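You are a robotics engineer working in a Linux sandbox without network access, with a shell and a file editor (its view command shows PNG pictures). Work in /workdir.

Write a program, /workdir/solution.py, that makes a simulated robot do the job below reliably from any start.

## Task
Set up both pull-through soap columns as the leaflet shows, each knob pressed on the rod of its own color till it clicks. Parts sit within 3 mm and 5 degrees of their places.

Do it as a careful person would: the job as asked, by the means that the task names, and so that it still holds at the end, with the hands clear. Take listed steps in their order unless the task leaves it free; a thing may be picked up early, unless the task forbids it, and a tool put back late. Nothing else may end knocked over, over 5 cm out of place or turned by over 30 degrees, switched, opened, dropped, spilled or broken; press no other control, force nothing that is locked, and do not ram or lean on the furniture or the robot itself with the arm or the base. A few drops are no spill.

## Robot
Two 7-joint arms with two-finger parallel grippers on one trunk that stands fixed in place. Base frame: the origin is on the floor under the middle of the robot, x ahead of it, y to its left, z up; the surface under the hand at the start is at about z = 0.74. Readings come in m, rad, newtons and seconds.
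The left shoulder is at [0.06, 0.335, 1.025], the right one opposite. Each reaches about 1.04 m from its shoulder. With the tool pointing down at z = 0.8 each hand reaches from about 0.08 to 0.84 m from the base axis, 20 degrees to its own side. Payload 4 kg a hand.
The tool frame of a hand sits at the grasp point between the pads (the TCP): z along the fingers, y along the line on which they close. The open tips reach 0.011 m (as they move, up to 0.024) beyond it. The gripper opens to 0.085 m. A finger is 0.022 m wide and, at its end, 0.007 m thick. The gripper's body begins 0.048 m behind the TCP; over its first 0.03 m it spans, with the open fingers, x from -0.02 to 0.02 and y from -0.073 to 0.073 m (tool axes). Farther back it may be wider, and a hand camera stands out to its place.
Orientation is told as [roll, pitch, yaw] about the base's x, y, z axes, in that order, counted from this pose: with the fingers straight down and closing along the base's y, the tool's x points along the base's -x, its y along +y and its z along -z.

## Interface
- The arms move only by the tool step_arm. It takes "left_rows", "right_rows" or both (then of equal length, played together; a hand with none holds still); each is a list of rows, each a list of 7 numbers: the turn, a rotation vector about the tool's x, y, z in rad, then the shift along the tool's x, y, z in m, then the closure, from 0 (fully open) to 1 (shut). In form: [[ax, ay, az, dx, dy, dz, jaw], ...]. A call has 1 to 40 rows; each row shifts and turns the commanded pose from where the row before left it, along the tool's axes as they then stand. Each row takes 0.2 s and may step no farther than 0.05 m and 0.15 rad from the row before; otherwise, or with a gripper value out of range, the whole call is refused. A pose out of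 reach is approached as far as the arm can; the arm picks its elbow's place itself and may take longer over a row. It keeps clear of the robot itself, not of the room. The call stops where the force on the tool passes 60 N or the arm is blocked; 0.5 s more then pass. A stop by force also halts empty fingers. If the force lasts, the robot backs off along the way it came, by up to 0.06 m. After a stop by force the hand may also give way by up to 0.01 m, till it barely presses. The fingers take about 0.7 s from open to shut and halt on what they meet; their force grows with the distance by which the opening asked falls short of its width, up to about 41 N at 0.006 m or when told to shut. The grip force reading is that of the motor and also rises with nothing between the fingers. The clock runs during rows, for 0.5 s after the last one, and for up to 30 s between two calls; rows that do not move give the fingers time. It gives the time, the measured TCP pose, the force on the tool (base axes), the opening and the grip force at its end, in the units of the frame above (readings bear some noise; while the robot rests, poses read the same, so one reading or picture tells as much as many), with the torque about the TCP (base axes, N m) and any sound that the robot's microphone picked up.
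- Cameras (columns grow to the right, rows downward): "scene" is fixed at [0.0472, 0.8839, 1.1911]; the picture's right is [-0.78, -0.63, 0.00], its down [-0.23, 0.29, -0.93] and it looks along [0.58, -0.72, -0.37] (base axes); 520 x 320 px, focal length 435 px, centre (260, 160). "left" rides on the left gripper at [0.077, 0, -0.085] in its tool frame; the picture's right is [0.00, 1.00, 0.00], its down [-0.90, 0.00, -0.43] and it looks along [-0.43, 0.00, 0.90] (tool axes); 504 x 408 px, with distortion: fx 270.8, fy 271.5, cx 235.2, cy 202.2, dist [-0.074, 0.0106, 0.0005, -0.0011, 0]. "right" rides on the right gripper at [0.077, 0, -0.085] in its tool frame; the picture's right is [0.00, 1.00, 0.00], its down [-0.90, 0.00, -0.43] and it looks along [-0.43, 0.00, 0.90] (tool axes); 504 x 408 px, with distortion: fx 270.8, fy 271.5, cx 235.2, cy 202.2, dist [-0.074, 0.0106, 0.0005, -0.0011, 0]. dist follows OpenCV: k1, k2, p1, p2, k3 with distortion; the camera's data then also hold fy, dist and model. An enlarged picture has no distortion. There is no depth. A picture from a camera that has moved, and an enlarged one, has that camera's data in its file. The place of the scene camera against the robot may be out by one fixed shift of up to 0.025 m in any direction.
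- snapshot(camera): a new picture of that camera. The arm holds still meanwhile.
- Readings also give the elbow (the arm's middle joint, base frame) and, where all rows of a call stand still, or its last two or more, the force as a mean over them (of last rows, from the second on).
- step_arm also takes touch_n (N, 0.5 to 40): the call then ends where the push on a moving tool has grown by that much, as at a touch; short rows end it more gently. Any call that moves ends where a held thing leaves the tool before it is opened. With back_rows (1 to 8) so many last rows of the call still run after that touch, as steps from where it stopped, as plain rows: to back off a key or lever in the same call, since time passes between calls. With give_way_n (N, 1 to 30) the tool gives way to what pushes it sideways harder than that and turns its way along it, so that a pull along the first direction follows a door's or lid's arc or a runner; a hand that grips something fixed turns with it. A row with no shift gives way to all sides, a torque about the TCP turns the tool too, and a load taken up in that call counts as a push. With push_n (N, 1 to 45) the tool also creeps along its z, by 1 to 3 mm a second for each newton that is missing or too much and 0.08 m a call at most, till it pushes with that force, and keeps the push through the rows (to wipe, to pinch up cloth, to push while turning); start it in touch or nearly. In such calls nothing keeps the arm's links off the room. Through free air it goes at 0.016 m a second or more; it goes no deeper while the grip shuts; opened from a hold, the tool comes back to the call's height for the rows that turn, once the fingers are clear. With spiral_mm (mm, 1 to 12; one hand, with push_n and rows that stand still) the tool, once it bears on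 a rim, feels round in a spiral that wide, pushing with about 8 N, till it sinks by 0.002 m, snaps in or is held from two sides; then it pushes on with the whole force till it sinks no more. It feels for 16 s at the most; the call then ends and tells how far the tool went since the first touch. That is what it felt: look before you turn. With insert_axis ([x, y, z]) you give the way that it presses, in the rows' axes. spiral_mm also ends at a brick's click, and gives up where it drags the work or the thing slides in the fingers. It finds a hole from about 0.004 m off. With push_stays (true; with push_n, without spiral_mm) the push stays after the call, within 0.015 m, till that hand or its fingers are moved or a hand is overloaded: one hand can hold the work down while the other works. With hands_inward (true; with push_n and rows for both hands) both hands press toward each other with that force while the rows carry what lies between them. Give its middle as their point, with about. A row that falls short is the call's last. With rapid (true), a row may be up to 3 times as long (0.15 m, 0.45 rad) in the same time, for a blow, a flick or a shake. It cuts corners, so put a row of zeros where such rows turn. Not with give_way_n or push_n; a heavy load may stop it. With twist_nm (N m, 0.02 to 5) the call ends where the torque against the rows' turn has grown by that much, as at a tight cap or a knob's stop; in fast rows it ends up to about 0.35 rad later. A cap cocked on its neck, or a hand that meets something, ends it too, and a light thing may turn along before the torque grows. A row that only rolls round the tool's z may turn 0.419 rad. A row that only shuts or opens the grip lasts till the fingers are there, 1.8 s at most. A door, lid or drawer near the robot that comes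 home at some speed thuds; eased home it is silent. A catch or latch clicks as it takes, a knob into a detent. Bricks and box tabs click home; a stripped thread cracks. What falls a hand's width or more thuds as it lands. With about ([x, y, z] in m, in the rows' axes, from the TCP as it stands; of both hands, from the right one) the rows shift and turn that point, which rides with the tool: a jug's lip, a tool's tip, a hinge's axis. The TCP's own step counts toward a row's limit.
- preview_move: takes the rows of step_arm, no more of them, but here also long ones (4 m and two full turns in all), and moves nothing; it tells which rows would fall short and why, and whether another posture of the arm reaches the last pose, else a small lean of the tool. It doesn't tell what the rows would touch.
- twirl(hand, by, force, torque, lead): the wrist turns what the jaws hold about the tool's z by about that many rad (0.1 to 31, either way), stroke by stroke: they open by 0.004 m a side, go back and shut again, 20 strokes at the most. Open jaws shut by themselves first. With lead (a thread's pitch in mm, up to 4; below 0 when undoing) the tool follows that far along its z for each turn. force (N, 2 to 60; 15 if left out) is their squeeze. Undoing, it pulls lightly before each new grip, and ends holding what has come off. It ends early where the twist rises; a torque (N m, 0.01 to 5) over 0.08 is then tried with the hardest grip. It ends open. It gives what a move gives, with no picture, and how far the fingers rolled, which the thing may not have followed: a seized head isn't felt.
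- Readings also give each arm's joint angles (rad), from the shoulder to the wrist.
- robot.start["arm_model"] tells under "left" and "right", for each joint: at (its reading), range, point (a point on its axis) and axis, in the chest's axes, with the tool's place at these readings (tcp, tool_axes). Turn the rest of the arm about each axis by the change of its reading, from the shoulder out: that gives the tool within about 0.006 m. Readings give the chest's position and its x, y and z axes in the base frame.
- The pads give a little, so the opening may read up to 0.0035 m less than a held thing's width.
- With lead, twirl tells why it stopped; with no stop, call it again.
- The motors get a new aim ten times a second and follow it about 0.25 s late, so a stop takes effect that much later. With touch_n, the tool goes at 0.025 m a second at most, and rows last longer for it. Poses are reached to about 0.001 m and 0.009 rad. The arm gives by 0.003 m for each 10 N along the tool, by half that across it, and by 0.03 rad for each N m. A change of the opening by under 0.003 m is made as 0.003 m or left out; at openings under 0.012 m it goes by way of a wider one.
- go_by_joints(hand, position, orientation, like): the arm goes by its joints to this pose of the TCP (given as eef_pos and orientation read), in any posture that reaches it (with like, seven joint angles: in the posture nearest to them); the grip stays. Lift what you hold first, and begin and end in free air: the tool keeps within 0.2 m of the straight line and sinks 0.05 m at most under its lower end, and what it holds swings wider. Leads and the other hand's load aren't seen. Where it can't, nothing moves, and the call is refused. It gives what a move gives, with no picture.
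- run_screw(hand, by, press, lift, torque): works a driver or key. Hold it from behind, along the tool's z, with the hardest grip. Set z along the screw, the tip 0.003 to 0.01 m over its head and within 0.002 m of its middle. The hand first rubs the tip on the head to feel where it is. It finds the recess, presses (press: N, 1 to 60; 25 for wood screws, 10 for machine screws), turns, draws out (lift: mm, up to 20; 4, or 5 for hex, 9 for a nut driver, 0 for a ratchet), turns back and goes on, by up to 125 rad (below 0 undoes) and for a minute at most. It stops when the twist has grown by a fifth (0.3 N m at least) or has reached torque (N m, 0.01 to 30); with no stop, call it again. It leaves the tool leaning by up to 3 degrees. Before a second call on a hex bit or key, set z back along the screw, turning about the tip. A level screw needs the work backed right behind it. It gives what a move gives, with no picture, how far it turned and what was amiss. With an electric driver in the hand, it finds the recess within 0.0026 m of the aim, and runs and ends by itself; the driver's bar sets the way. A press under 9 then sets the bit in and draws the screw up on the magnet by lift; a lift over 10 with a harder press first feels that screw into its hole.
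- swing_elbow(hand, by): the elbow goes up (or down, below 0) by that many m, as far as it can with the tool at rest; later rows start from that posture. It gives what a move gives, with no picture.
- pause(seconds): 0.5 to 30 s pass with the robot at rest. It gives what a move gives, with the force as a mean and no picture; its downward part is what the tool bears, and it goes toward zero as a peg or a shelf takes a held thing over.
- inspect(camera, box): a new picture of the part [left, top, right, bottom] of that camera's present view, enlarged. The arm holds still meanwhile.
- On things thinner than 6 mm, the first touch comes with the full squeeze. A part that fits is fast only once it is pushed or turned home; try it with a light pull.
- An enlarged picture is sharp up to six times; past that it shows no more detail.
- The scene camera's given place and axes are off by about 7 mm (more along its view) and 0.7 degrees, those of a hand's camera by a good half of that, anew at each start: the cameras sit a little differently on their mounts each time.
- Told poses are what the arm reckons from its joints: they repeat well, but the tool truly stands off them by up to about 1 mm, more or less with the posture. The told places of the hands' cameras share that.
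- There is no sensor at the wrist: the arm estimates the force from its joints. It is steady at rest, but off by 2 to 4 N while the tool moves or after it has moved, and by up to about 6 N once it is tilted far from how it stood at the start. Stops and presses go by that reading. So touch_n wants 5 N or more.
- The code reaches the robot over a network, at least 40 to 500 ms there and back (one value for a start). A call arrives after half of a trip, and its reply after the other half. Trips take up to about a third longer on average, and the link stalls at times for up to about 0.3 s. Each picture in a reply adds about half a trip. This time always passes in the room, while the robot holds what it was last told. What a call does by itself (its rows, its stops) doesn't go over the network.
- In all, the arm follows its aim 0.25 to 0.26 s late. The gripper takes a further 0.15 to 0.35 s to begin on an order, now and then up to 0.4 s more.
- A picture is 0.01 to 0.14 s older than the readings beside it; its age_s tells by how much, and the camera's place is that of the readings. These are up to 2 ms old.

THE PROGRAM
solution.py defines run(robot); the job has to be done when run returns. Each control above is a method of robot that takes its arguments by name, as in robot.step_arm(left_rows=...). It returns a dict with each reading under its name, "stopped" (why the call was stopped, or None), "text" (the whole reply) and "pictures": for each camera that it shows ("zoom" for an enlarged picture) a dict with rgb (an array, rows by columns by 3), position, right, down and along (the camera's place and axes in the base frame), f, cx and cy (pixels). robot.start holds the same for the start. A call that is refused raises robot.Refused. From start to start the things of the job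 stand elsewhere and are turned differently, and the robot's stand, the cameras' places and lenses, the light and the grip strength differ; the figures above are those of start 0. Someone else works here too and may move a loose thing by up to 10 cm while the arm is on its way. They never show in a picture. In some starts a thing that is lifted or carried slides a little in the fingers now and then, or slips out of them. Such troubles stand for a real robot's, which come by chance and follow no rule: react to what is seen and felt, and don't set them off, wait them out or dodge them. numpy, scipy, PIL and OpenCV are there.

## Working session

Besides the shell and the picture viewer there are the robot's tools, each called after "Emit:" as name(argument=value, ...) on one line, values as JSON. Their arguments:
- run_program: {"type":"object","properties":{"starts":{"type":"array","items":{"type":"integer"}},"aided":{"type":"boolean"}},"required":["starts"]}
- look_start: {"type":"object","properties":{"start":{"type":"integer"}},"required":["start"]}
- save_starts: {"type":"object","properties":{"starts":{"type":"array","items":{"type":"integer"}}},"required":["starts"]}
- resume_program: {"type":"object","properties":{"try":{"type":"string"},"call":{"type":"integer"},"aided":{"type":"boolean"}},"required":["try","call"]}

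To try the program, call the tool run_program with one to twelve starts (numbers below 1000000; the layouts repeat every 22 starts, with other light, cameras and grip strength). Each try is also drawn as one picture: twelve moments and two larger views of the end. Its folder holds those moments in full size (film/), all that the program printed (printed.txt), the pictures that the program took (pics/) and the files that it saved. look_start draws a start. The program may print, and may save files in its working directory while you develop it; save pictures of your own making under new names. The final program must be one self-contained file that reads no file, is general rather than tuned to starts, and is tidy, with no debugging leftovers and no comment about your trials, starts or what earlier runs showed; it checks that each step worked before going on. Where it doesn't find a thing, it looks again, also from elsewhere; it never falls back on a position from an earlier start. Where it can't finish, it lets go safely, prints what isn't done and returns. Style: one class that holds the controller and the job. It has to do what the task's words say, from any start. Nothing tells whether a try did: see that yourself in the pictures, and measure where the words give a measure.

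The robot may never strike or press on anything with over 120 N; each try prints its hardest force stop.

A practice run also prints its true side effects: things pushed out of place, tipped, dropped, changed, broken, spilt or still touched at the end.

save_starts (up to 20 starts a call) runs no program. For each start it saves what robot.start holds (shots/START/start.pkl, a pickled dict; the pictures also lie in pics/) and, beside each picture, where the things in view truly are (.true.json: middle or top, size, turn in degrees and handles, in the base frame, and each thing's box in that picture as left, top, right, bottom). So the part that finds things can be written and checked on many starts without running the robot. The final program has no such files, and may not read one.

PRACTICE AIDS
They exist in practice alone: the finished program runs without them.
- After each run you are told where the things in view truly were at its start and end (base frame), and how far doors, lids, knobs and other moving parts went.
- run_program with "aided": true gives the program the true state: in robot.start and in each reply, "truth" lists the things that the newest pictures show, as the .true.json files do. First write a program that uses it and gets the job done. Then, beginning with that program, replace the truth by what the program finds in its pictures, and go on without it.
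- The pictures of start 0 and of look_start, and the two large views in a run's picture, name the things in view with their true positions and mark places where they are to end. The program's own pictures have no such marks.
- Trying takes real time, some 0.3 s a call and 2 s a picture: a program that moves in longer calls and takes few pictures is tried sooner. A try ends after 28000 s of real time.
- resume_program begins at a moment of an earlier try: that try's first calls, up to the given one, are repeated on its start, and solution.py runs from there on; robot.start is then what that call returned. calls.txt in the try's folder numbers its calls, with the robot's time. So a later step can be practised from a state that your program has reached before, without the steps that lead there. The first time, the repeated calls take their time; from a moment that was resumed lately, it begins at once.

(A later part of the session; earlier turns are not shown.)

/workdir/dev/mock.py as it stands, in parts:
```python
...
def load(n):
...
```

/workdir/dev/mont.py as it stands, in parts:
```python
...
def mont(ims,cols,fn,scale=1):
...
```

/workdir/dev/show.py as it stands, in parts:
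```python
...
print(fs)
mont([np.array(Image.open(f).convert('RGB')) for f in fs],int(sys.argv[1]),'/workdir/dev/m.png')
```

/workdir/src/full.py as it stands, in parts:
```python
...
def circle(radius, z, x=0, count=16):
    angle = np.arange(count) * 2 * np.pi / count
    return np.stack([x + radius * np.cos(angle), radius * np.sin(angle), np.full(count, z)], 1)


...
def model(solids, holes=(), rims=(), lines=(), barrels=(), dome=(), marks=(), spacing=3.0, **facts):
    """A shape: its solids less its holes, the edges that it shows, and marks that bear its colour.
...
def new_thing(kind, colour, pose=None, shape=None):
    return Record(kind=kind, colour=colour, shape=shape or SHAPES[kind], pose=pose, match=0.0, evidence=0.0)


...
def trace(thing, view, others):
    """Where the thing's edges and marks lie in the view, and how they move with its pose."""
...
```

```bash
cd /workdir && sed -n 400,800p src/b_job.py
```

```text
                self.set_opening(arm, FULL_OPENING)
            views[arm.name] = []
            for x, y in np.array([(0.42, 0.16), (0.62, 0.18), (0.61, 0.38), (0.38, 0.37)]) + shift:
                place = [x, y * arm.side, SURVEY_HEIGHT]
                self.move(arm, tool_pose([*place, 0, 0, bearing(arm, place) + 0.4 * arm.side]), SURVEY_HEIGHT)
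                views[arm.name] += [self.look(arm, box=box) for box in (None, (0, 30, 280, 257), (200, 30, 480, 257))]
            if arm.gray is None:
                arm.gray = table_gray(views[arm.name])
        self.surveys += 1
        for arm in self.arms[::-1]:
            for view in views[arm.name]:
                self.calibrate_view(arm, view)
        for arm in self.arms[::-1]:
            if arm.mount is None:
                self.place_things([self.leaflet, self.stand], sum(views.values(), []), keep=True)
                views[arm.name] += self.calibrate(arm)
                for view in views[arm.name]:
                    self.calibrate_view(arm, view)
        busy = [arm.load for arm in self.arms] + [step.part for step in self.steps if step.done]
        self.place_things([thing for thing in self.things if all(thing is not other for other in busy)], sum(views.values(), []))

    def place_things(self, things, views, keep=False):
        """Confirms the things that are where they were, then searches for the rest."""
        missing = []
        for thing in things:
            if thing.pose is not None and not keep:
                others = self.others(thing)
                guess = moved(thing, thing.pose if thing.kind in PARTS else levelled(thing.pose))
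                found = fit(guess, clearest(guess, views, others, 3), others, DOUBT.get(thing.kind, LOOSE_DOUBT))
                if found.match > FOUND + 0.1:
                    self.adopt(thing, found)
                    continue
            if thing.pose is None or not keep:
                missing.append(thing)
        for thing in missing:
            if thing.kind in PARTS:
                thing.pose = None
        for thing in missing:
            found = self.find(thing, views)
            if found:
                self.adopt(thing, found)

    def calibrate(self, arm):
        """Finds how the camera sits on the hand, from views of the stand from all sides."""
        if self.stand.pose is None:
            raise RuntimeError('the stand was not found')
        self.take_turn(arm)
        centre, ground, views = centre_of(self.stand), relief(self.others()), []
        outward = bearing(arm, centre)
        for roll, out, across in ((0.45, 0.0, 0.0), (1.8, 0.3, 0.0), (3.3, 0.45, 0.0), (4.7, 0.15, 0.25)):
            for distance, more in itertools.product((0.30, 0.34, 0.38), (0, 0.15, 0.3)):
                lean = rotation(UP * outward) @ [across * arm.side, -out - more, 0]
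                pose = tool_pose([0, 0, 0, *lean[:2], outward + arm.side * roll])
                pose = shifted(pose, centre - apply(pose @ arm.camera, UP * distance))
                if (pose[2, 3] > CRUISE - 0.01 and strain(arm, pose) < 0.9
                        and clearance([pose], hand_cloud(FULL_OPENING)[1], ground.wide)[0] > 0.025 and self.can_follow(arm, [pose])):
                    self.move(arm, pose)
                    views.append(self.look(arm, [self.stand], 0.025))
                    break
        fits = [(fit(self.stand, [view], [self.leaflet] * (self.leaflet.pose is not None), (0.007, 0.007, 0.01, 0.05)), view) for view in views]
        fits = [(found, trace(found, view, [])) for found, view in fits if found.match > CONVINCING]
        if len(fits) < 3:
            self.stand.pose = None
            raise RuntimeError('the stand was not seen well enough to calibrate on')
        arm.mount, self.stand.pose = mount_correction(self.stand, fits)
        return views

    def refresh(self, view, skip=None):
        """Follows up any loose thing that the view should show and does not."""
        seated = [step.part for step in self.steps if step.done]
        for thing in self.others(skip):
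            if thing.kind in PARTS and all(thing is not part for part in seated):
                others = self.others(thing)
                part = trace(thing, view, others)
                if part and part.share > 0.5 and fit(thing, [view], others, LOOSE_DOUBT).match < FOUND:
                    found = self.find(thing, [view])
                    if found and found.match > FOUND + 0.1 and gap(found, thing) < 0.14:
                        self.adopt(thing, found)

    def measure(self, part, views):
        """The best fit of a loose part near its known place."""
        others = self.others(part)
        best = fit(part, views, others, LOOSE_DOUBT)
        if best.match < CONVINCING + 0.1 or part.kind == 'knob':
            best = max([best] + [fit(guess, views, others, LOOSE_DOUBT) for guess in other_attitudes(part)],
                       key=lambda found: found.evidence)
        return best

    def locate(self, arm, part):
        """Finds the part from above, also where someone has moved it."""
        whole, close = self.look(arm), self.look(arm, [part], 0.02)
        self.refresh(whole, part)
        found = self.measure(part, [close])
        if found.match < FOUND + 0.05:
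            found = self.find(part, [whole])
        if not found:
            part.pose = None
            raise RuntimeError(f'the {part.kind} is no longer where it was')
        self.adopt(part, found)

    def locate_stand(self, view):
        others = self.others(self.stand)
        found = fit(moved(self.stand, levelled(self.stand.pose)), [view], others, (0.003, 0.001, 0.002, 0.02))
        if found.match < FOUND + 0.1:
            seated = [step.part for step in self.steps if step.done]
            loose = [other for other in others if all(other is not part for part in seated)]
            fits = self.sightings(self.stand, [view], loose, ['upright'])
            if not fits:
                self.is_lost = True
                raise RuntimeError('the stand is no longer where it was')
            found = fits[0]
        self.adopt(self.stand, found)

    def measure_load(self, arm):
        """Finds how the part sits in the fingers."""
        part, tool = arm.load, self.tool(arm)
        view = self.look(arm, [part], 0.012)
        view.blockers = view.blockers[:1]
        guess = moved(part, part.pose)
        guess.colour = None if part.colour in ('white', 'black') else part.colour
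        doubt = (0.002, 0.002, 0.04, 0.03)
        best = fit(guess, [view], [], doubt)
        if best.match < CONVINCING:
            grip = apply(tool, UP * (fingertip(self.opening(arm)) - 6 * MM))
            slips = [nudged(guess.pose, np.r_[-UP * drop, tool[:3, 1] * angle], grip)
                     for angle in (-0.36, -0.24, -0.12, 0, 0.12, 0.24, 0.36) for drop in (0, 5 * MM, 10 * MM)]
            best = max([best] + [fit(moved(guess, pose), [view], [], doubt) for pose in slips], key=lambda found: found.evidence)
        if best.match > FOUND:
            part.pose, arm.hold = best.pose, inverse(best.pose) @ tool

    # ------------------------------------------------------------ planning

    def seat(self, step):
        return self.stand.pose @ frame(origin=(step.pocket * POCKET, 0, HANDLING[step.kind].seat * MM))

    def free_spots(self, part):
        """Places on the boards where the part can stand, those nearest to both arms first."""
        ground, cloud = relief(self.others(part)), surface(part.shape.solids, 6 * MM)
        spots = [frame(origin=point) for board in self.others() if board.kind == 'board'
                 for point in apply(levelled(board.pose), lattice(np.linspace(-72, 72, 7), np.linspace(-117, 117, 11), [6]) * MM)]
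        room = clearance(spots, cloud + UP * MM, cv2.dilate(ground.wide, np.ones((9, 9))))
        chosen = []
        for spot in sorted(itertools.compress(spots, room > 0), key=lambda spot: np.hypot(spot[0, 3] - 0.45, spot[1, 3])
                           + 2 * abs(spot[1, 3] - part.pose[1, 3]) * (spot[1, 3] * part.pose[1, 3] < 0)):
            if all(apart(spot, other)[0] > 0.06 for other in chosen):
                chosen.append(spot)
        return [Record(pose=spot, rise=0.02, step=None) for spot in chosen[:4]]

    def seat_goal(self, step):
        facts = HANDLING[step.kind]
        return Record(pose=self.seat(step), rise=(facts.entries[0][0] - facts.seat + 16) * MM, step=step)

    def pose_costs(self, arm, poses, room, ceiling):
        """The cost of working at each pose, given the cost of the room there; the arm must also reach the ceiling."""
        costs = np.array(room, float)
        for index in np.nonzero(np.isfinite(costs))[0]:
            pose = poses[index]
            roll, effort = roll_of(arm, pose), max(strain(arm, shifted(pose, UP * rise)) for rise in (0, max(0, ceiling - pose[2, 3])))
            usable = effort < 1 and 0.3 < roll < 5.15
            costs[index] += 1.2 * effort ** 2 + 0.6 * tilt_of(pose @ frame(DOWN)) + 0.3 * ramp(roll, 0.6, 0.3) if usable else np.inf
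        return costs

    def placings(self, arm, part, hold, goal, ground, least):
        """The tool's poses that put the part at the goal, and their costs."""
        width = HANDLING[part.kind].width * MM
        poses = spun(goal.pose, hold, arm.aim, 24 if part.shape.is_round else 2)
        room = crowding(poses, (width, width + 12 * MM), ground, least)
        return poses, self.pose_costs(arm, poses, room, max(CRUISE, poses[0][2, 3] + goal.rise))

    def plans(self, part, goals):
        """Ways to take the part to one of the goals, the cheapest first."""
        ground, width, plans = relief(self.others(part)), HANDLING[part.kind].width * MM, []
        for cost, hold, opening in grips(part):
            if len(plans) >= 6 and cost > sorted(plan.cost for plan in plans)[5]:
                break
            for arm in self.arms:
                picks = spun(part.pose, hold, arm.aim, 24 if part.shape.is_round and not is_lying(part.pose) else 2)
                room = np.maximum(*(crowding([shifted(pick, approach_of(part.pose) * rise) for pick in picks],
                                             (width, opening), ground, 1.0 * MM) for rise in (0, 0.03)))
                pick_costs = self.pose_costs(arm, picks, room, CRUISE)
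                if not np.isfinite(pick_costs).any():
                    continue
                headings = np.array([tool_state(arm, pick)[5] for pick in picks])
                pick_costs += abs(headings - self.state(arm)[5]) * (0.5 if apart(arm.aim, picks[0])[0] < 0.2 else 0.08)
                for goal in goals:
                    places, place_costs = self.placings(arm, part, hold, goal, ground, 0.5 * MM)
                    turns = abs(headings[:, None] - [tool_state(arm, place)[5] for place in places])
                    costs = cost + pick_costs[:, None] + place_costs + 0.1 * turns + 0.5 * (arm.side * part.pose[1, 3] < 0)
                    for _ in range(2):
                        first, second = np.unravel_index(costs.argmin(), costs.shape)
                        if np.isfinite(costs[first, second]):
                            plans.append(Record(cost=costs[first, second], arm=arm, pick=picks[first], place=places[second],
                                                opening=opening, goal=goal, hold=hold))
                        costs[abs(headings - headings[first]) < 0.6] = np.inf
        return sorted(plans, key=lambda plan: plan.cost)

    def plan(self, part, step):
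        """How to take the part to its seat or, failing that, to a place where it stands upright in reach of both arms."""
        ground, width = relief(self.others(part)), HANDLING[part.kind].width * MM
        for goals in ([] if is_lying(part.pose) else [self.seat_goal(step)], None):
            for plan in self.plans(part, self.free_spots(part) if goals is None else goals)[:10]:
                arm, above = plan.arm, shifted(plan.place, UP * plan.goal.rise)
                legs = route(arm, tool_state(arm, plan.pick), tool_state(arm, above), self.cloud(arm, [width], part, plan.hold), ground, 0)
                if legs:
                    self.take_turn(arm)
                    way = [shifted(plan.pick, UP * 0.06), plan.pick, tool_pose(legs[1][0]), tool_pose(legs[1][-1]), plan.place]
                    if self.can_follow(arm, way):
                        return plan
        raise RuntimeError(f'no hand can take the {part.kind} from where it is')

    def placing(self, arm, goal):
        """The tool's pose that puts the held part at the goal, as the part now sits in the fingers."""
        poses, costs = self.placings(arm, arm.load, arm.hold, goal, relief(self.others()), -2 * MM)
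        costs += 0.6 * abs(np.array([tool_state(arm, pose)[5] for pose in poses]) - arm.heading)
        if not np.isfinite(costs.min()):
            raise RuntimeError(f'the {arm.load.kind} cannot be put down as it is held')
        arm.heading = tool_state(arm, poses[costs.argmin()])[5]
        return poses[costs.argmin()]

    # ------------------------------------------------------------ handling

    def fetch(self, part, step):
        """Grips the part and lifts it. Returns the arm that holds it."""
        for looks in range(6):
            plan = self.plan(part, step)
            arm, approach = plan.arm, approach_of(part.pose)
            rise = (HANDLING[part.kind].top - HANDLING[part.kind].tips + 22) * MM + (0.02 if is_lying(part.pose) else 0)
            hover = shifted(plan.pick, approach * rise)
            distance, angle = apart(self.tool(arm), hover)
            self.set_opening(arm, plan.opening)
            if looks > 1 and distance < 0.008 and angle < 0.15:
                break
            is_above = looks and np.linalg.norm((self.tool(arm) - hover)[:2, 3]) < 0.06
            self.move(arm, hover if is_above else shifted(hover, UP * max(0.02, CRUISE - hover[2, 3])), 0 if is_above else CRUISE)
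            self.locate(arm, part)
        else:
            raise RuntimeError(f'the {part.kind} was not seen at the same place twice')
        near = shifted(plan.pick, approach * (rise - 0.012))
        self.drive(arm, straight(arm.aim, near, 0.008))
        lag = (self.tool(arm) - arm.aim)[:3, 3]
        late = shifted(plan.pick, approach * 0.004 - lag)
        self.drive(arm, straight(arm.aim, late, 0.005) + straight(late, shifted(plan.pick, -lag), 0.002), touch_n=8)
        if apart(self.tool(arm), plan.pick)[0] > 3.5 * MM:
            raise RuntimeError(f'the fingers met something on their way to the {part.kind}')
        self.set_opening(arm, 0)
        self.drive(arm, [arm.aim])
        if not self.is_gripping(arm, part):
            self.set_opening(arm, plan.opening)
            self.drive(arm, [arm.aim])
            raise RuntimeError(f'the {part.kind} is not in the grip')
        arm.load, arm.hold, arm.goal = part, plan.hold, plan.goal
        arm.heading = tool_state(arm, plan.place)[5]
        self.slide(arm, UP * 0.025, 0.009)
        return arm

    def release(self, arm, rise):
        """Lets go of the load and draws the hand off upward."""
        part, arm.load = arm.load, None
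        self.set_opening(arm, HANDLING[part.kind].width * MM + 12 * MM)
        self.drive(arm, [arm.aim])
        self.slide(arm, UP * rise, 0.015)

    def set_down(self, arm, goal):
        """Stands the load on a free spot."""
        self.move(arm, shifted(self.placing(arm, goal), UP * goal.rise))
        self.measure_load(arm)
        place = self.placing(arm, goal)
        self.move(arm, shifted(place, UP * 0.012))
        self.drive(arm, straight(arm.aim, shifted(place, -UP * 0.004), 0.0015), touch_n=6)
        arm.load.pose = goal.pose
        self.release(arm, 0.06)

    def entries(self, arm, step):
        """The points at which the part's foot meets the parts that take it, the highest first."""
        facts, points = HANDLING[step.kind], []
        for height, kind in facts.entries:
            point = apply(self.stand.pose, [step.pocket * POCKET, 0, height * MM])
            host = next((other for other in self.steps if other.kind == kind and other.pocket in (0, step.pocket)), None)
            if host:
                guess = moved(host.part, self.seat(host))
                guess.colour = None
                top = new_thing('top', None, frame(origin=point), model([disc(36 if kind != 'rod' else 14, -25, 0)]))
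                found = fit(guess, [self.look(arm, [top], 0.006)], self.others(host.part), SEATED_DOUBT)
                if found.match > FOUND + 0.1:
                    point[:2] = apply(found.pose, apply(inverse(guess.pose), point))[:2]
            points.append(point)
        return points

    def insert(self, arm, step):
        """Lowers the held part into its seat by sight and by feel, and lets go of it there."""
        part, facts = arm.load, HANDLING[step.kind]
        for _ in range(3):
            goal = self.seat_goal(step)
            above = shifted(self.placing(arm, goal), UP * goal.rise)
            aside = shifted(above, -unit(above[:3, 0] * [1, 1, 0]) * facts.aside * MM)
            is_free = strain(arm, aside) < 1 and clearance([aside], self.cloud(arm, [facts.width * MM], part, arm.hold), relief(self.others()).loose)[0] > 6 * MM
            self.move(arm, aside if is_free else above)
            whole = self.look(arm)
            self.locate_stand(whole)
            self.measure_load(arm)
            if apart(self.seat(step), goal.pose)[0] < 0.01 and apart(self.placing(arm, goal), above)[1] < 0.25:
                break
        entries, goal = self.entries(arm, step), self.seat_goal(step)
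        place = self.placing(arm, goal)

        def tool_at(point, rise):
            return shifted(place, point + UP * rise - goal.pose[:3, 3])

        self.move(arm, tool_at(entries[0], 0.016))
        self.drive(arm, straight(arm.aim, tool_at(entries[0], 0.005), 0.004))
        lag = ((self.tool(arm) - arm.aim) @ inverse(arm.hold))[:3, 3] * [1, 1, 0]
        way = [tool_at(point - lag, rise) for point in entries for rise in (0.004, -0.003)]
        bottom = np.array([*entries[-1][:2], goal.pose[2, 3]]) - lag
        if entries[-1][2] - bottom[2] > 0.01:
            way.append(tool_at(bottom, 0.003))
        way.append(tool_at(bottom, -0.003))
        for force in (8, 12, 16):
            poses = []
            for end in way:
                start = poses[-1] if poses else arm.aim
                if end[2, 3] < start[2, 3]:
                    poses += straight(start, end, 0.0045 if start[2, 3] - end[2, 3] > 0.012 else 0.0015)
            self.drive(arm, poses, touch_n=force)
            if part.pose[2, 3] - goal.pose[2, 3] < 1.5 * MM or step.kind == 'knob' and part.pose[2, 3] < entries[0][2] - 5 * MM:
                break
        else:
            height = part.pose[2, 3]
            self.slide(arm, UP * (entries[0][2] + 0.016 - height), 0.008)
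            raise RuntimeError(f'the {part.kind} stuck {(height - goal.pose[2, 3]) / MM:.0f} mm above its seat')
        if step.kind == 'knob':
            self.heard = ''
            self.drive(arm, straight(arm.aim, shifted(arm.aim, -UP * 0.025), 0.001), touch_n=35)
            self.slide(arm, UP * 0.002)
        self.release(arm, (facts.top - facts.tips + 45) * MM + 0.025 * (step.kind == 'guide'))

    def confirm(self, arm, step):
        """Looks whether the part sits in its place."""
        part = step.part
        whole = self.look(arm)
        part.pose = self.seat(step)
        self.locate_stand(whole)
        self.refresh(whole, part)
        seat = part.pose = self.seat(step)
        view = self.look(arm, [part], 0.01)
        guess = moved(part, seat)
        guess.colour = None
        found = fit(guess, [view], self.others(part), (0.0015, 0.002, 0.02, 0.02))
        off = np.linalg.norm(apply(found.pose, UP * HANDLING[step.kind].top * MM) - apply(seat, UP * HANDLING[step.kind].top * MM))
        if found.match < FOUND or off > 3 * MM or tilt_of(found.pose) > np.radians(4):
            raise RuntimeError(f'the {part.kind} does not sit in its place')
        part.pose, step.done = found.pose, True

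    def advance(self, step):
        """Takes the step's part one move further: to its seat, or to a better place to start from."""
        arm = next((arm for arm in self.arms if arm.load), None)
        if not arm:
            seated = [other.part for other in self.steps if other.done]
            parts = [thing for thing in self.things if (thing.kind, thing.colour) == (step.kind, step.colour)
                     and all(thing is not other for other in seated)]
            if self.stand.pose is None or any(thing.pose is None for thing in self.things if thing.kind in PARTS):
                self.survey()
            parts = [part for part in parts if part.pose is not None]
            if not parts:
                raise RuntimeError(f'the {step.kind} was not found')
            step.part = max(parts, key=lambda part: step.pocket * part.pose[1, 3])
            arm = self.fetch(step.part, step)
        if arm.goal.step:
            self.insert(arm, step)
            self.confirm(arm, step)
        else:
            self.set_down(arm, arm.goal)

    def back_off(self):
        """Draws each empty hand straight up from whatever it is near."""
        for arm in self.arms:
            if not arm.load and arm.aim[2, 3] < CRUISE:
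                self.slide(arm, UP * min(0.08, CRUISE - arm.aim[2, 3]), 0.015)

    def run(self):
        for step in self.steps:
            while not step.done and step.failures < 3:
                try:
                    self.advance(step)
                except (RuntimeError, self.robot.Refused) as trouble:
                    print('Trouble:', trouble)
                    step.failures += 1
                    self.back_off()
            if not step.done:
                break
        for arm in self.arms:
            self.park(arm)
        print('Not done:', [step.kind for step in self.steps if not step.done])


def run(robot):
    ColumnSetup(robot).run()
```

```bash
cd /workdir && sed -n 301,420p runs/010_start0/log.txt | cut -c1-200; cat dev/wrap.py; cat dev/build.py
```

```text
 463.3   #293 l n22 {'touch_n': 8} [600.7, 136.0, 873.1] F [-0.1, 2.2, 3.4] w 55.2 j [1.3, -0.1, 1.1, 2.0]
 468.6 release guide rel [62.6, -1.7, 105.1] t0.2 h-45.0
 468.6   #294 l n1  [600.6, 136.0, 871.5] F [0.7, 2.0, 0.7] w 68.0 j [1.3, -0.1, 1.1, 2.0]
 470.2   #295 l n6  [600.5, 135.5, 953.4] F [2.1, 2.2, 0.5] w 68.0 j [1.1, -0.1, 1.3, 2.0]
 472.2   fit[248] locate_stand stand m0.86 rel [0.3, 0.4, 0.0] t0.1 h-0.0
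 472.2   fit[249] confirm guide m0.85 rel [62.1, -1.9, 105.2] t0.2 h0.0
 472.2 confirm guide OK [0.2s ev250]
 472.2 === advance guide white -1 real 740
 472.2   #298 l n13  [349.6, 449.5, 1050.8] F [2.4, 2.4, 1.7] w 84.8 j [1.8, -0.0, 1.3, 2.7]
 477.6 plan guide right cost 1.02 lean 0 open 73 roll 0.9->1.4 seat [0.8s ev250]
 477.6   #300 r n13  [698.5, -323.7, 930.1] F [0.7, -0.9, 0.0] w 72.8 j [0.8, 0.2, 1.5, 2.2]
 481.4 measure guide m0.82 [697.8, -324.4, 746.2] t0.3 h-0.2 [0.1s ev251]
 481.4 plan guide right cost 1.01 lean 0 open 73 roll 0.9->1.4 seat [1.0s ev251]
 481.4   #304 r n5  [698.1, -324.2, 806.8] F [0.5, 0.3, 1.1] w 72.8 j [1.0, 0.1, 1.1, 2.2]
 485.7 measure guide m0.85 [698.0, -324.6, 745.9] t0.4 h-0.2 [0.1s ev252]
 485.7 plan guide right cost 1.01 lean 0 open 73 roll 0.9->1.4 seat [1.0s ev252]
 485.7   #308 r n2  [697.4, -324.4, 794.3] F [1.6, -0.5, -0.2] w 72.8 j [1.0, 0.1, 1.1, 2.2]
 489.3   #309 r n7 {'touch_n': 8} [698.1, -324.8, 773.6] F [1.6, 1.1, 1.1] w 72.8 j [1.0, 0.2, 1.1, 2.2]
 491.5   #310 r n1  [698.0, -324.8, 773.8] F [2.0, 0.5, 1.2] w 55.7 j [1.0, 0.2, 1.1, 2.2]
 493.7   #311 r n3  [698.9, -325.2, 799.2] F [1.3, -0.2, -1.9] w 55.7 j [1.0, 0.2, 1.1, 2.2]
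 495.1   #312 r n14  [636.2, -23.6, 932.3] F [1.6, -1.8, 0.8] w 55.7 j [0.7, 0.1, 1.5, 1.7]
 498.9   fit[252] locate_stand stand m0.81 rel [-2.3, 0.1, -0.2] t0.1 h0.0
 498.9 measure_load guide m0.67 in tool [-0.0, -0.2, -27.6] t0.7 h-0.0 [0.1s ev254]
 498.9   fit[254] entries rod m0.84 rel [-62.6, 1.5, 21.9] t0.0 h0.0
 498.9   fit[255] entries tube m0.85 rel [-64.1, 1.1, 20.6] t0.7 h0.0
 498.9   #317 r n3  [605.0, 9.2, 932.9] F [0.4, -0.5, -0.4] w 55.7 j [0.8, 0.1, 1.4, 1.7]
 502.7   #318 r n3  [604.4, 9.3, 920.9] F [0.9, 0.1, 1.4] w 55.7 j [0.9, 0.1, 1.4, 1.7]
 504.1   #319 r n22 {'touch_n': 8} [606.1, 9.4, 872.5] F [1.3, 0.5, 3.6] w 55.7 j [0.9, 0.1, 1.3, 1.7]
 509.4 release guide rel [-62.7, -0.1, 104.9] t0.3 h-142.6
 509.4   #320 r n1  [605.8, 9.5, 871.0] F [0.5, 0.6, -0.2] w 68.5 j [0.9, 0.1, 1.3, 1.7]
 510.8   #321 r n6  [605.9, 9.5, 953.7] F [-0.3, 0.2, -1.6] w 68.8 j [0.8, 0.1, 1.5, 1.7]
 512.8   fit[256] locate_stand stand m0.80 rel [0.5, -0.1, 0.7] t0.1 h0.0
 512.8   fit[259] confirm guide m0.87 rel [-62.7, 0.5, 104.7] t0.5 h0.0
 512.8 confirm guide OK [0.2s ev260]
 512.8 === advance knob teal -1 real 788
 512.8 plan knob right cost 0.70 lean 0 open 42 roll 1.2->1.4 seat [0.6s ev260]
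 512.8   #325 r n8  [468.5, -173.7, 929.9] F [1.8, -1.0, -0.6] w 42.4 j [1.9, 0.1, 0.8, 1.8]
 517.5 measure knob m0.93 [479.7, -173.6, 744.2] t5.6 h0.4 [0.5s ev276]
 517.5 plan knob right cost 0.66 lean 0 open 42 roll 1.3->1.4 seat [0.6s ev276]
 517.5   #329 r n5  [474.7, -169.7, 806.5] F [0.4, -0.2, 0.3] w 42.4 j [1.9, 0.2, 0.6, 1.6]
 521.9 measure knob m0.84 [479.2, -173.5, 745.2] t4.5 h1.5 [0.5s ev292]
 521.9 plan knob right cost 0.65 lean 0 open 42 roll 1.3->1.4 seat [0.6s ev292]
 521.9   #333 r n2  [477.1, -171.3, 796.0] F [0.7, -0.1, -0.3] w 42.4 j [1.9, 0.2, 0.6, 1.7]
 525.9   #334 r n7 {'touch_n': 8} [477.5, -171.9, 774.6] F [0.5, -0.7, 1.6] w 42.4 j [1.9, 0.3, 0.5, 1.7]
 528.2   #335 r n1  [477.4, -171.9, 774.6] F [1.0, -0.2, 1.7] w 24.8 j [1.9, 0.3, 0.5, 1.7]
 530.4   #336 r n3  [476.9, -172.1, 799.6] F [0.5, -1.1, 0.4] w 24.8 j [1.9, 0.2, 0.6, 1.7]
 532.0   #337 r n16  [619.1, -6.3, 933.0] F [1.4, -2.3, 0.5] w 24.8 j [0.8, 0.1, 1.5, 1.7]
 536.2   fit[292] locate_stand stand m0.82 rel [-0.3, -0.1, -0.5] t0.0 h-0.1
 536.2 measure_load knob m0.94 in tool [1.5, -0.2, -30.5] t1.9 h-0.1 [0.1s ev294]
 536.2   fit[294] entries rod m0.51 rel [-62.7, 1.3, 21.6] t0.2 h-0.0
 536.2   #341 r n2  [603.1, 12.2, 934.4] F [-0.3, -0.9, -1.4] w 24.8 j [0.8, 0.2, 1.4, 1.6]
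 539.2   #342 r n3  [603.5, 11.8, 922.6] F [1.5, -2.0, 1.7] w 24.8 j [0.9, 0.2, 1.4, 1.6]
 540.8   #343 r n17 {'touch_n': 8} [603.9, 11.5, 915.2] F [1.5, 0.1, 0.6] w 24.8 j [0.9, 0.2, 1.4, 1.6] stopped in row 13 (right hand): the force on the tool changed by as much as was asked; the comma
 544.2   #344 r n11 {'touch_n': 12} [603.8, 11.4, 914.3] F [0.8, 0.3, 1.3] w 24.8 j [0.9, 0.2, 1.3, 1.6] stopped in row 10 (right hand): the force on the tool changed by as much as was asked; the comm
 547.0   #345 r n11 {'touch_n': 16} [603.3, 11.1, 906.0] F [1.7, -1.0, 7.8] w 24.8 j [0.9, 0.2, 1.3, 1.6]
 550.0   #346 r n26 {'touch_n': 35} [606.7, 12.1, 897.8] F [-2.0, -2.5, 30.2] w 24.8 j [0.9, 0.2, 1.3, 1.6] heard: snap
 556.1   #347 r n1  [606.4, 12.1, 897.8] F [-1.2, -2.8, 27.5] w 24.8 j [0.9, 0.2, 1.3, 1.6]
 557.1 release knob rel [-61.8, -2.3, 127.3] t0.9 h-142.8
 557.1   #348 r n1  [606.9, 12.5, 897.3] F [-0.6, -1.1, 0.3] w 37.1 j [0.9, 0.2, 1.3, 1.6]
 559.0   #349 r n4  [602.2, 11.6, 933.7] F [0.0, 1.0, -1.0] w 37.1 j [0.8, 0.2, 1.4, 1.6]
 560.6   fit[295] locate_stand stand m0.82 rel [0.2, 0.1, 0.3] t0.1 h-0.0
 560.6   fit[297] confirm knob m0.87 rel [-63.1, -1.0, 135.3] t3.4 h-0.0
 560.6 TROUBLE RuntimeError('the knob does not sit in its place')
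 560.6 === advance knob teal -1 real 879
 560.6   #352 r n17  [352.6, -450.6, 1054.5] F [0.9, 0.2, -1.0] w 85.1 j [1.8, 0.0, 1.3, 2.7]
 567.2   #353 r n2  [350.3, -449.8, 1049.6] F [0.4, -1.3, 0.5] w 85.1 j [1.8, 0.0, 1.3, 2.7]
 568.5 plan knob left cost 1.20 lean 0 open 42 roll 1.4->1.4 seat [1.2s ev298]
 568.5   #355 l n16  [607.5, 7.7, 956.0] F [0.7, 2.8, 2.3] w 41.9 j [0.8, -0.0, 1.5, 1.8]
 572.9 measure knob m0.94 [606.0, 13.5, 877.4] t4.8 h-0.6 [0.6s ev314]
 572.9 plan knob left cost 1.25 lean 0 open 42 roll 1.4->1.4 seat [1.1s ev314]
 572.9   #359 l n2  [603.3, 8.7, 940.3] F [0.1, 0.7, 2.9] w 41.9 j [0.9, 0.0, 1.4, 1.7]
 577.2 measure knob m0.89 [606.3, 13.6, 877.3] t5.8 h-1.5 [0.6s ev330]
 577.2 plan knob left cost 1.26 lean 0 open 42 roll 1.4->1.4 seat [1.0s ev330]
 577.2   #363 l n2  [603.7, 9.9, 928.0] F [2.0, 1.4, 2.8] w 41.9 j [0.9, 0.0, 1.3, 1.7]
 581.6   #364 l n7 {'touch_n': 8} [603.5, 11.2, 905.6] F [0.1, 0.9, 1.8] w 41.9 j [1.0, 0.0, 1.3, 1.7]
 583.8   #365 l n1  [603.6, 11.2, 906.1] F [0.2, 0.7, 2.0] w 24.8 j [1.0, 0.0, 1.3, 1.7]
 585.9   #366 l n3  [603.2, 11.5, 932.0] F [0.9, 2.2, 0.4] w 24.8 j [0.9, 0.0, 1.4, 1.7]
 587.4   #367 l n2  [619.0, 22.9, 933.4] F [0.2, 0.7, 3.3] w 24.8 j [0.8, -0.0, 1.4, 1.8]
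 588.6   fit[330] locate_stand stand m0.74 rel [1.7, 0.7, -0.1] t0.1 h0.1
 588.6 measure_load knob m0.91 in tool [1.6, 0.4, -30.7] t5.0 h0.0 [0.1s ev332]
 588.6   fit[332] entries rod m0.06 rel [-62.6, -3.7, 21.8] t0.6 h0.0
 588.6   #371 l n2  [602.6, 7.0, 935.5] F [1.7, 1.3, 2.0] w 24.8 j [0.9, 0.0, 1.4, 1.7]
 591.6   #372 l n3  [603.2, 6.8, 923.5] F [0.7, 1.1, 1.1] w 24.8 j [0.9, 0.0, 1.3, 1.7]
 593.1   #373 l n17 {'touch_n': 8} [603.6, 6.4, 905.9] F [-1.3, 1.7, 7.9] w 24.8 j [1.0, 0.0, 1.3, 1.7]
 597.4   #374 l n26 {'touch_n': 35} [606.6, 5.1, 897.1] F [-1.9, 2.5, 29.2] w 24.8 j [1.0, 0.0, 1.2, 1.7]
 603.4   #375 l n1  [606.4, 5.2, 897.1] F [-1.4, 2.2, 27.7] w 24.8 j [1.0, 0.0, 1.2, 1.7]
 604.5 release knob rel [-66.0, -3.8, 126.4] t1.1 h-45.0
 604.5   #376 l n1  [606.2, 5.4, 898.0] F [-0.1, 0.0, 1.4] w 37.1 j [1.0, 0.0, 1.2, 1.7]
 606.8   #377 l n4  [603.8, 6.7, 933.2] F [1.1, 2.2, 1.6] w 37.1 j [0.9, 0.0, 1.4, 1.7]
 608.4   fit[333] locate_stand stand m0.84 rel [-0.2, 0.3, 0.2] t0.1 h-0.0
 608.4   fit[335] confirm knob m0.74 rel [-65.0, -3.2, 134.4] t0.5 h-0.0
 608.4 TROUBLE RuntimeError('the knob does not sit in its place')
 608.4 === advance knob teal -1 real 951
 608.4 plan knob left cost 1.20 lean 0 open 42 roll 1.4->1.4 seat [1.1s ev336]
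 608.4   #381 l n2  [605.0, 9.2, 956.7] F [2.2, 1.2, 2.7] w 41.9 j [0.8, -0.0, 1.5, 1.8]
 612.2 measure knob m0.91 [607.7, 8.3, 877.5] t4.6 h-0.1 [0.6s ev352]
 612.2 plan knob left cost 1.25 lean 0 open 42 roll 1.4->1.4 seat [1.1s ev352]
 612.2   #385 l n2  [604.0, 4.8, 940.8] F [1.1, 0.2, 0.8] w 41.9 j [0.9, 0.0, 1.4, 1.7]
 616.6 measure knob m0.90 [607.9, 8.8, 877.1] t5.7 h-2.2 [0.6s ev368]
 616.6 plan knob left cost 1.26 lean 0 open 42 roll 1.4->1.4 seat [1.0s ev368]
 616.6   #389 l n2  [604.8, 4.6, 927.6] F [-0.2, 1.3, 1.2] w 41.9 j [0.9, 0.0, 1.4, 1.7]
 620.9   #390 l n6 {'touch_n': 8} [605.8, 6.1, 906.3] F [1.4, 1.5, 1.1] w 41.9 j [0.9, 0.0, 1.3, 1.7]
 622.9   #391 l n1  [605.8, 6.1, 906.3] F [1.4, 1.6, 1.3] w 24.8 j [0.9, 0.0, 1.3, 1.7]
 624.6   #392 l n3  [606.2, 6.6, 931.5] F [3.1, 2.2, 1.3] w 24.8 j [0.9, 0.0, 1.4, 1.7]
 626.0   #393 l n2  [618.4, 24.4, 934.2] F [0.3, -0.6, 0.9] w 24.8 j [0.8, -0.0, 1.4, 1.8]
 627.3   fit[368] locate_stand stand m0.78 rel [0.2, -0.3, -0.1] t0.1 h0.0
 627.3 measure_load knob m0.92 in tool [1.5, 0.3, -30.7] t3.7 h-0.1 [0.1s ev370]
 627.3   fit[370] entries rod m-0.02 rel [-64.9, -1.9, 22.2] t0.5 h-0.0
 627.3   #397 l n2  [604.1, 7.5, 934.3] F [0.5, 1.7, 0.0] w 24.8 j [0.8, 0.0, 1.4, 1.7]
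 630.4   #398 l n3  [604.0, 6.5, 924.8] F [1.2, 0.5, 0.5] w 24.8 j [0.9, 0.0, 1.4, 1.7]
 632.0   #399 l n17 {'touch_n': 8} [604.0, 7.0, 906.3] F [1.4, 1.9, 2.3] w 24.8 j [0.9, -0.0, 1.4, 1.7] stopped in row 17 (left hand): the force on the tool changed by as much as was asked; the comman
 636.5   #400 l n26 {'touch_n': 35} [605.8, 4.8, 904.7] F [-0.1, 3.8, 30.5] w 24.8 j [0.9, 0.0, 1.3, 1.7]
 642.6   #401 l n1  [605.8, 4.8, 904.6] F [0.5, 3.5, 28.5] w 24.8 j [0.9, 0.0, 1.3, 1.7]
 643.6 release knob rel [-66.5, -2.2, 133.6] t1.2 h-45.1
 643.6   #402 l n1  [605.8, 5.0, 905.5] F [2.0, 1.8, -0.2] w 37.1 j [0.9, 0.0, 1.3, 1.7]
 645.9   #403 l n4  [602.8, 6.5, 938.7] F [1.4, -0.4, 2.3] w 37.1 j [0.8, 0.0, 1.4, 1.7]
 647.5   fit[371] locate_stand stand m0.86 rel [-0.1, 0.0, 0.3] t0.1 h-0.0
 647.5   fit[373] confirm knob m0.85 rel [-65.8, -0.9, 136.4] t3.3 h0.1
 647.5 TROUBLE RuntimeError('the knob does not sit in its place')
 647.5   #406 l n17  [351.3, 449.8, 1055.2] F [1.6, 1.1, 1.7] w 85.1 j [1.8, -0.0, 1.3, 2.7]


# ================= DEV ONLY =================
import pickle as _pk, time as _tm, traceback as _tb, sys as _sys
_D = Record(log=open('log.txt', 'w', buffering=1), ev=[], n=0, t0=_tm.time(), job=None, truth=[], depth=0)
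def _say(*a): print(f"{_D.job.readings['clock'] if _D.job else 0:6.1f}", *a, file=_D.log)
def _ps(p): return None if p is None else f"{(p[:3,3]*1e3).round(1).tolist()} t{np.degrees(tilt_of(p)):.1f} h{np.degrees(heading_of(p)):.1f}"
class _Proxy:
    def __init__(s, r): s._r = r; s.start = r.start; s.Refused = r.Refused; s.calls = 0
    def __getattr__(s, name):
        def f(**k):
            s.calls += 1
            try: r = getattr(s._r, name)(**k)
            except s._r.Refused as e: _say('REFUSED', name, e); raise
            if r.get('truth'): _D.truth = r['truth']
            if name == 'inspect': _D.n += 1
            elif name == 'preview_move':
                if 'every row' not in r['text']: _say('  preview', r['text'][:200].replace('\n', ' '))
            else:
                h = 'left' if 'left_rows' in k or k.get('hand') == 'left' else 'right'
                extra = [l for l in r['text'].split('\n') if not l.startswith(('clock', 'left', 'right', 'chest'))]
                _say(f"  #{s.calls} {h[0]} n{len(k.get(h+'_rows', []))}", {a: b for a, b in k.items() if 'rows' not in a} or '', (np.array(r[h+'_eef_pos'])*1e3).round(1).tolist(), 'F', list(map(float,r[h+'_wrist_force'])), 'w', round(r[h+'_width']*1e3, 1), 'j', np.round(r[h+'_joint angles'], 1).tolist()[3:], *extra)
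            return r
        return f
_nv = new_view
def new_view(picture, hand, blockers):
    v = _nv(picture, hand, blockers); v.index = _D.n; v.rgb = picture['rgb']; return v
_fit = fit
def _lite(t): return dict(kind=t.kind, colour=t.colour, pose=t.pose, solids=t.shape.solids if t.kind == 'hand' else None)
_D.views = {}
def fit(thing, views, others, doubt):
    r = _fit(thing, views, others, doubt)
    f = _sys._getframe(1)
    while f.f_code.co_name.startswith('<'): f = f.f_back
    for v in views: _D.views[v.index] = dict(told=v.told, camera=v.camera, f=v.f, middle=v.middle, gray=v.gray, hand=v.hand, blockers=[_lite(b) for b in v.blockers], rgb=cv2.imencode('.png', v.rgb)[1] if v.index not in _D.views else _D.views[v.index]['rgb'])
    _D.ev.append(dict(who=f.f_code.co_name, clock=_D.job.readings['clock'], start=_lite(thing), pose=r.pose, match=r.match, evidence=r.evidence, views=[v.index for v in views], others=[_lite(o) for o in others], doubt=doubt, truth=[t for t in _D.truth if thing.kind in t['name']]))
    if f.f_code.co_name in ('locate_stand', 'entries', 'confirm', 'calibrate'):
        rel = inverse(_D.job.stand.pose) @ r.pose
        _say(f'  fit[{len(_D.ev)-1}]', f.f_code.co_name, thing.kind, f'm{r.match:.2f}', 'rel', _ps(rel))
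    return r
def _wrap(name, after):
    old = getattr(ColumnSetup, name)
    def f(self, *a, **k):
        t = _tm.process_time(); r = old(self, *a, **k); m = after(self, r, *a)
        if m is not None: _say(name, m, f'[{_tm.process_time()-t:.1f}s ev{len(_D.ev)}]')
        return r
    setattr(ColumnSetup, name, f)
_wrap('survey', lambda s, r: ''.join(f"\n   {t.kind} {t.colour} {_ps(t.pose)}" for t in s.things))
_wrap('calibrate', lambda s, r, a: f"{a.name} {(a.mount[:3,3]*1e3).round(1)} {(rotation_vector(a.mount[:3,:3])*1e3).round(1)} {_ps(s.stand.pose)}")
_wrap('measure', lambda s, r, p, v: f"{p.kind} m{r.match:.2f} {_ps(r.pose)}")
_wrap('find', lambda s, r, p, v: f"{p.kind} m{r.match:.2f} {_ps(r.pose)}" if r else f'{p.kind} NONE')
_wrap('plan', lambda s, r, p, st: f"{p.kind} {r.arm.name} cost {r.cost:.2f} lean {np.degrees(tilt_of(r.hold@frame(DOWN))):.0f} open {r.opening*1e3:.0f} roll {roll_of(r.arm,r.pick):.1f}->{roll_of(r.arm,r.place):.1f} {'seat' if r.goal.step else 'spot'}")
_wrap('measure_load', lambda s, r, a: f"{a.load.kind} m{max(e['match'] for e in _D.ev[-1:]):.2f} in tool {_ps(frame(DOWN)@inverse(a.hold))}")
_wrap('confirm', lambda s, r, a, st: f"{st.kind} OK")
_rel = ColumnSetup.release
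def _release(self, arm, *a):
    _say('release', arm.load.kind, 'rel', _ps(inverse(self.stand.pose) @ arm.load.pose)); return _rel(self, arm, *a)
ColumnSetup.release = _release
_adv = ColumnSetup.advance
def _advance(self, step):
    _say('=== advance', step.kind, step.colour, step.pocket, f'real {_tm.time()-_D.t0:.0f}')
    try: return _adv(self, step)
    except Exception as e: _say('TROUBLE', repr(e)); raise
ColumnSetup.advance = _advance
def run(robot):
    try:
        _D.job = ColumnSetup(_Proxy(robot))
        if _DEV.get('steps'): _D.job.steps = _D.job.steps[:_DEV['steps']]
        _D.job.run()
    except Exception: print(_tb.format_exc()[-900:]); _say(_tb.format_exc())
    finally:
        _pk.dump((_D.ev, _D.views), open('ev.pkl', 'wb')); print(f"clock {_D.job.readings['clock']} real {_tm.time()-_D.t0:.0f}")
import sys
s=open('/workdir/src/a_vision.py').read()+open('/workdir/src/b_job.py').read()
open('/workdir/src/full.py','w').write(s)
if 'final' not in sys.argv:
    opt={a.split('=')[0]:eval(a.split('=')[1]) for a in sys.argv[1:]}
    s+=f'\n_DEV = {opt!r}\n'+open('/workdir/dev/wrap.py').read()
open('/workdir/solution.py','w').write(s)
compile(s,'solution.py','exec')
```

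View /workdir/runs/010_start0/film.png

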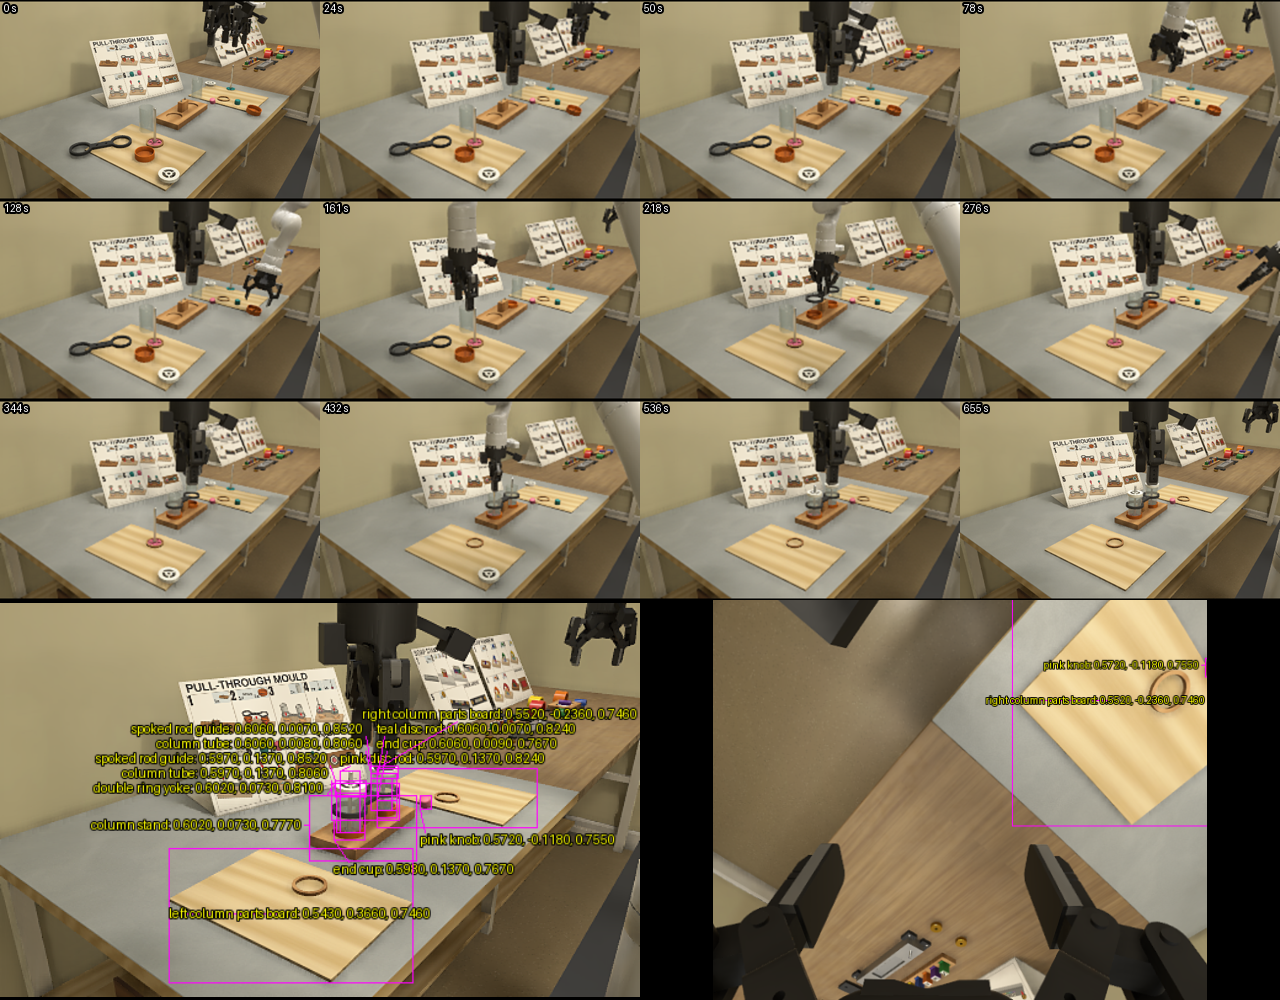

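```bash
cd /workdir; cat dev/viz.py dev/mont.py; ls runs/010_start0/film; grep -n "34[3-8]" runs/010_start0/calls.txt | cut -c1-300; ls start0/pics; python - <<'E'
import json
for t in json.load(open('shots/0/pics/000_scene.true.json')) if False else []: print(t)
E
ls shots/0 shots/0/pics
```

```text
import numpy as np,cv2
def overlay(V,view,things,others=()):
    im=np.clip(view.image,0,255).astype(np.uint8).copy()
    for t in things:
        if t.pose is None: continue
        p=V.trace(t,view,[o for o in others if o is not t])
        if p:
            for u in p.pixels[:p.count]: cv2.circle(im,(int(u[0]*16),int(u[1]*16)),12,(0,255,0),-1,cv2.LINE_AA,4)
    return im
import sys,pickle,numpy as np
from PIL import Image
def mont(ims,cols,fn,scale=1):
    h=max(i.shape[0] for i in ims); w=max(i.shape[1] for i in ims)
    rows=(len(ims)+cols-1)//cols
    M=np.zeros((rows*h,cols*w,3),np.uint8)
    for k,i in enumerate(ims):
        M[(k//cols)*h:(k//cols)*h+i.shape[0],(k%cols)*w:(k%cols)*w+i.shape[1]]=i
    im=Image.fromarray(M)
    if scale!=1: im=im.resize((int(im.width*scale),int(im.height*scale)),Image.LANCZOS)
    im.save(fn)
if __name__=='__main__':
    S=[pickle.load(open(f'shots/{s}/start.pkl','rb')) for s in range(26)]
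    mont([s['pictures']['scene']['rgb'] for s in S[:12]],3,'dev/m1.png')
    mont([s['pictures']['scene']['rgb'] for s in S[12:24]],3,'dev/m2.png')
00_0s.png
01_24s.png
02_50s.png
03_78s.png
04_128s.png
05_161s.png
06_218s.png
07_276s.png
08_344s.png
09_432s.png
10_536s.png
11_655s.png
212:212 343.6 s step_arm
213:213 344.0 s inspect
214:214 344.5 s inspect
215:215 345.4 s inspect
216:216 346.0 s inspect
217:217 347.5 s step_arm
218:218 348.9 s step_arm
343:343 544.2 s step_arm
344:344 547.0 s step_arm
345:345 550.0 s step_arm
346:346 556.1 s step_arm
347:347 557.1 s step_arm
348:348 559.0 s step_arm
000_left.json
000_left.png
000_right.json
000_right.png
000_scene.json
000_scene.png
shots/0:
pics
start.pkl

shots/0/pics:
000_left.json
000_left.png
000_left.true.json
000_right.json
000_right.png
000_right.true.json
000_scene.json
000_scene.png
000_scene.true.json
```

```bash
cd /workdir && cat > dev/evv.py <<'E'
"""usage: evv.py RUN idx... : overlay of fit events -> dev/m.png"""
import sys,pickle,numpy as np,cv2
sys.path[:0]=['/workdir/src','/workdir/dev']
import full as V
from mont import mont
def load(run):
    return pickle.load(open(f'/workdir/runs/{run}/ev.pkl','rb'))
def thing(d,pose=None):
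    sh=None
    if d['kind']=='hand':
        sh=V.model(d['solids']/np.array([1e-3]*6+[1]))
    return V.new_thing(d['kind'],d['colour'],d['pose'] if pose is None else pose,sh)
def view(views,i):
    v=views[i]
    rgb=cv2.imdecode(v['rgb'],1)
    return V.Record(hand=v['hand'],told=v['told'],camera=v['camera'],f=v['f'],blockers=[thing(b) for b in v['blockers']],gray=v['gray'],cache={},middle=v['middle'],image=cv2.GaussianBlur(rgb.astype(np.float32),(0,0),0.7),rgb=rgb)
def draw(vw,t,others,col=(0,255,0),im=None):
    im=vw.rgb.copy() if im is None else im
    p=V.trace(t,vw,others)
    if p:
        for u in p.pixels[:p.count]: cv2.circle(im,(int(u[0]*16),int(u[1]*16)),14,col,-1,cv2.LINE_AA,4)
    return im
if __name__=='__main__':
    ev,views=load(sys.argv[1]); ims=[]; cols=3; scale=1
    for a in sys.argv[2:]:
        if a.startswith('c'): cols=int(a[1:]); continue
        if a.startswith('s'): scale=float(a[1:]); continue
        raw=a.endswith('r'); e=ev[int(a.rstrip('r'))]
        for i in e['views']:
            vw=view(views,i)
            im=vw.rgb.copy() if raw else draw(vw,thing(e['start'],e['pose']),[thing(o) for o in e['others']])
            cv2.putText(im,f"{a} {e['who']} {e['start']['kind']} {e['match']:.2f}",(4,16),0,0.55,(255,255,0),2)
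            ims.append(im)
    mont(ims,cols,'/workdir/dev/m.png',scale)
E
python dev/evv.py 010_start0 293 294 297 297r 335r 373r
```

```text
(no output)
```

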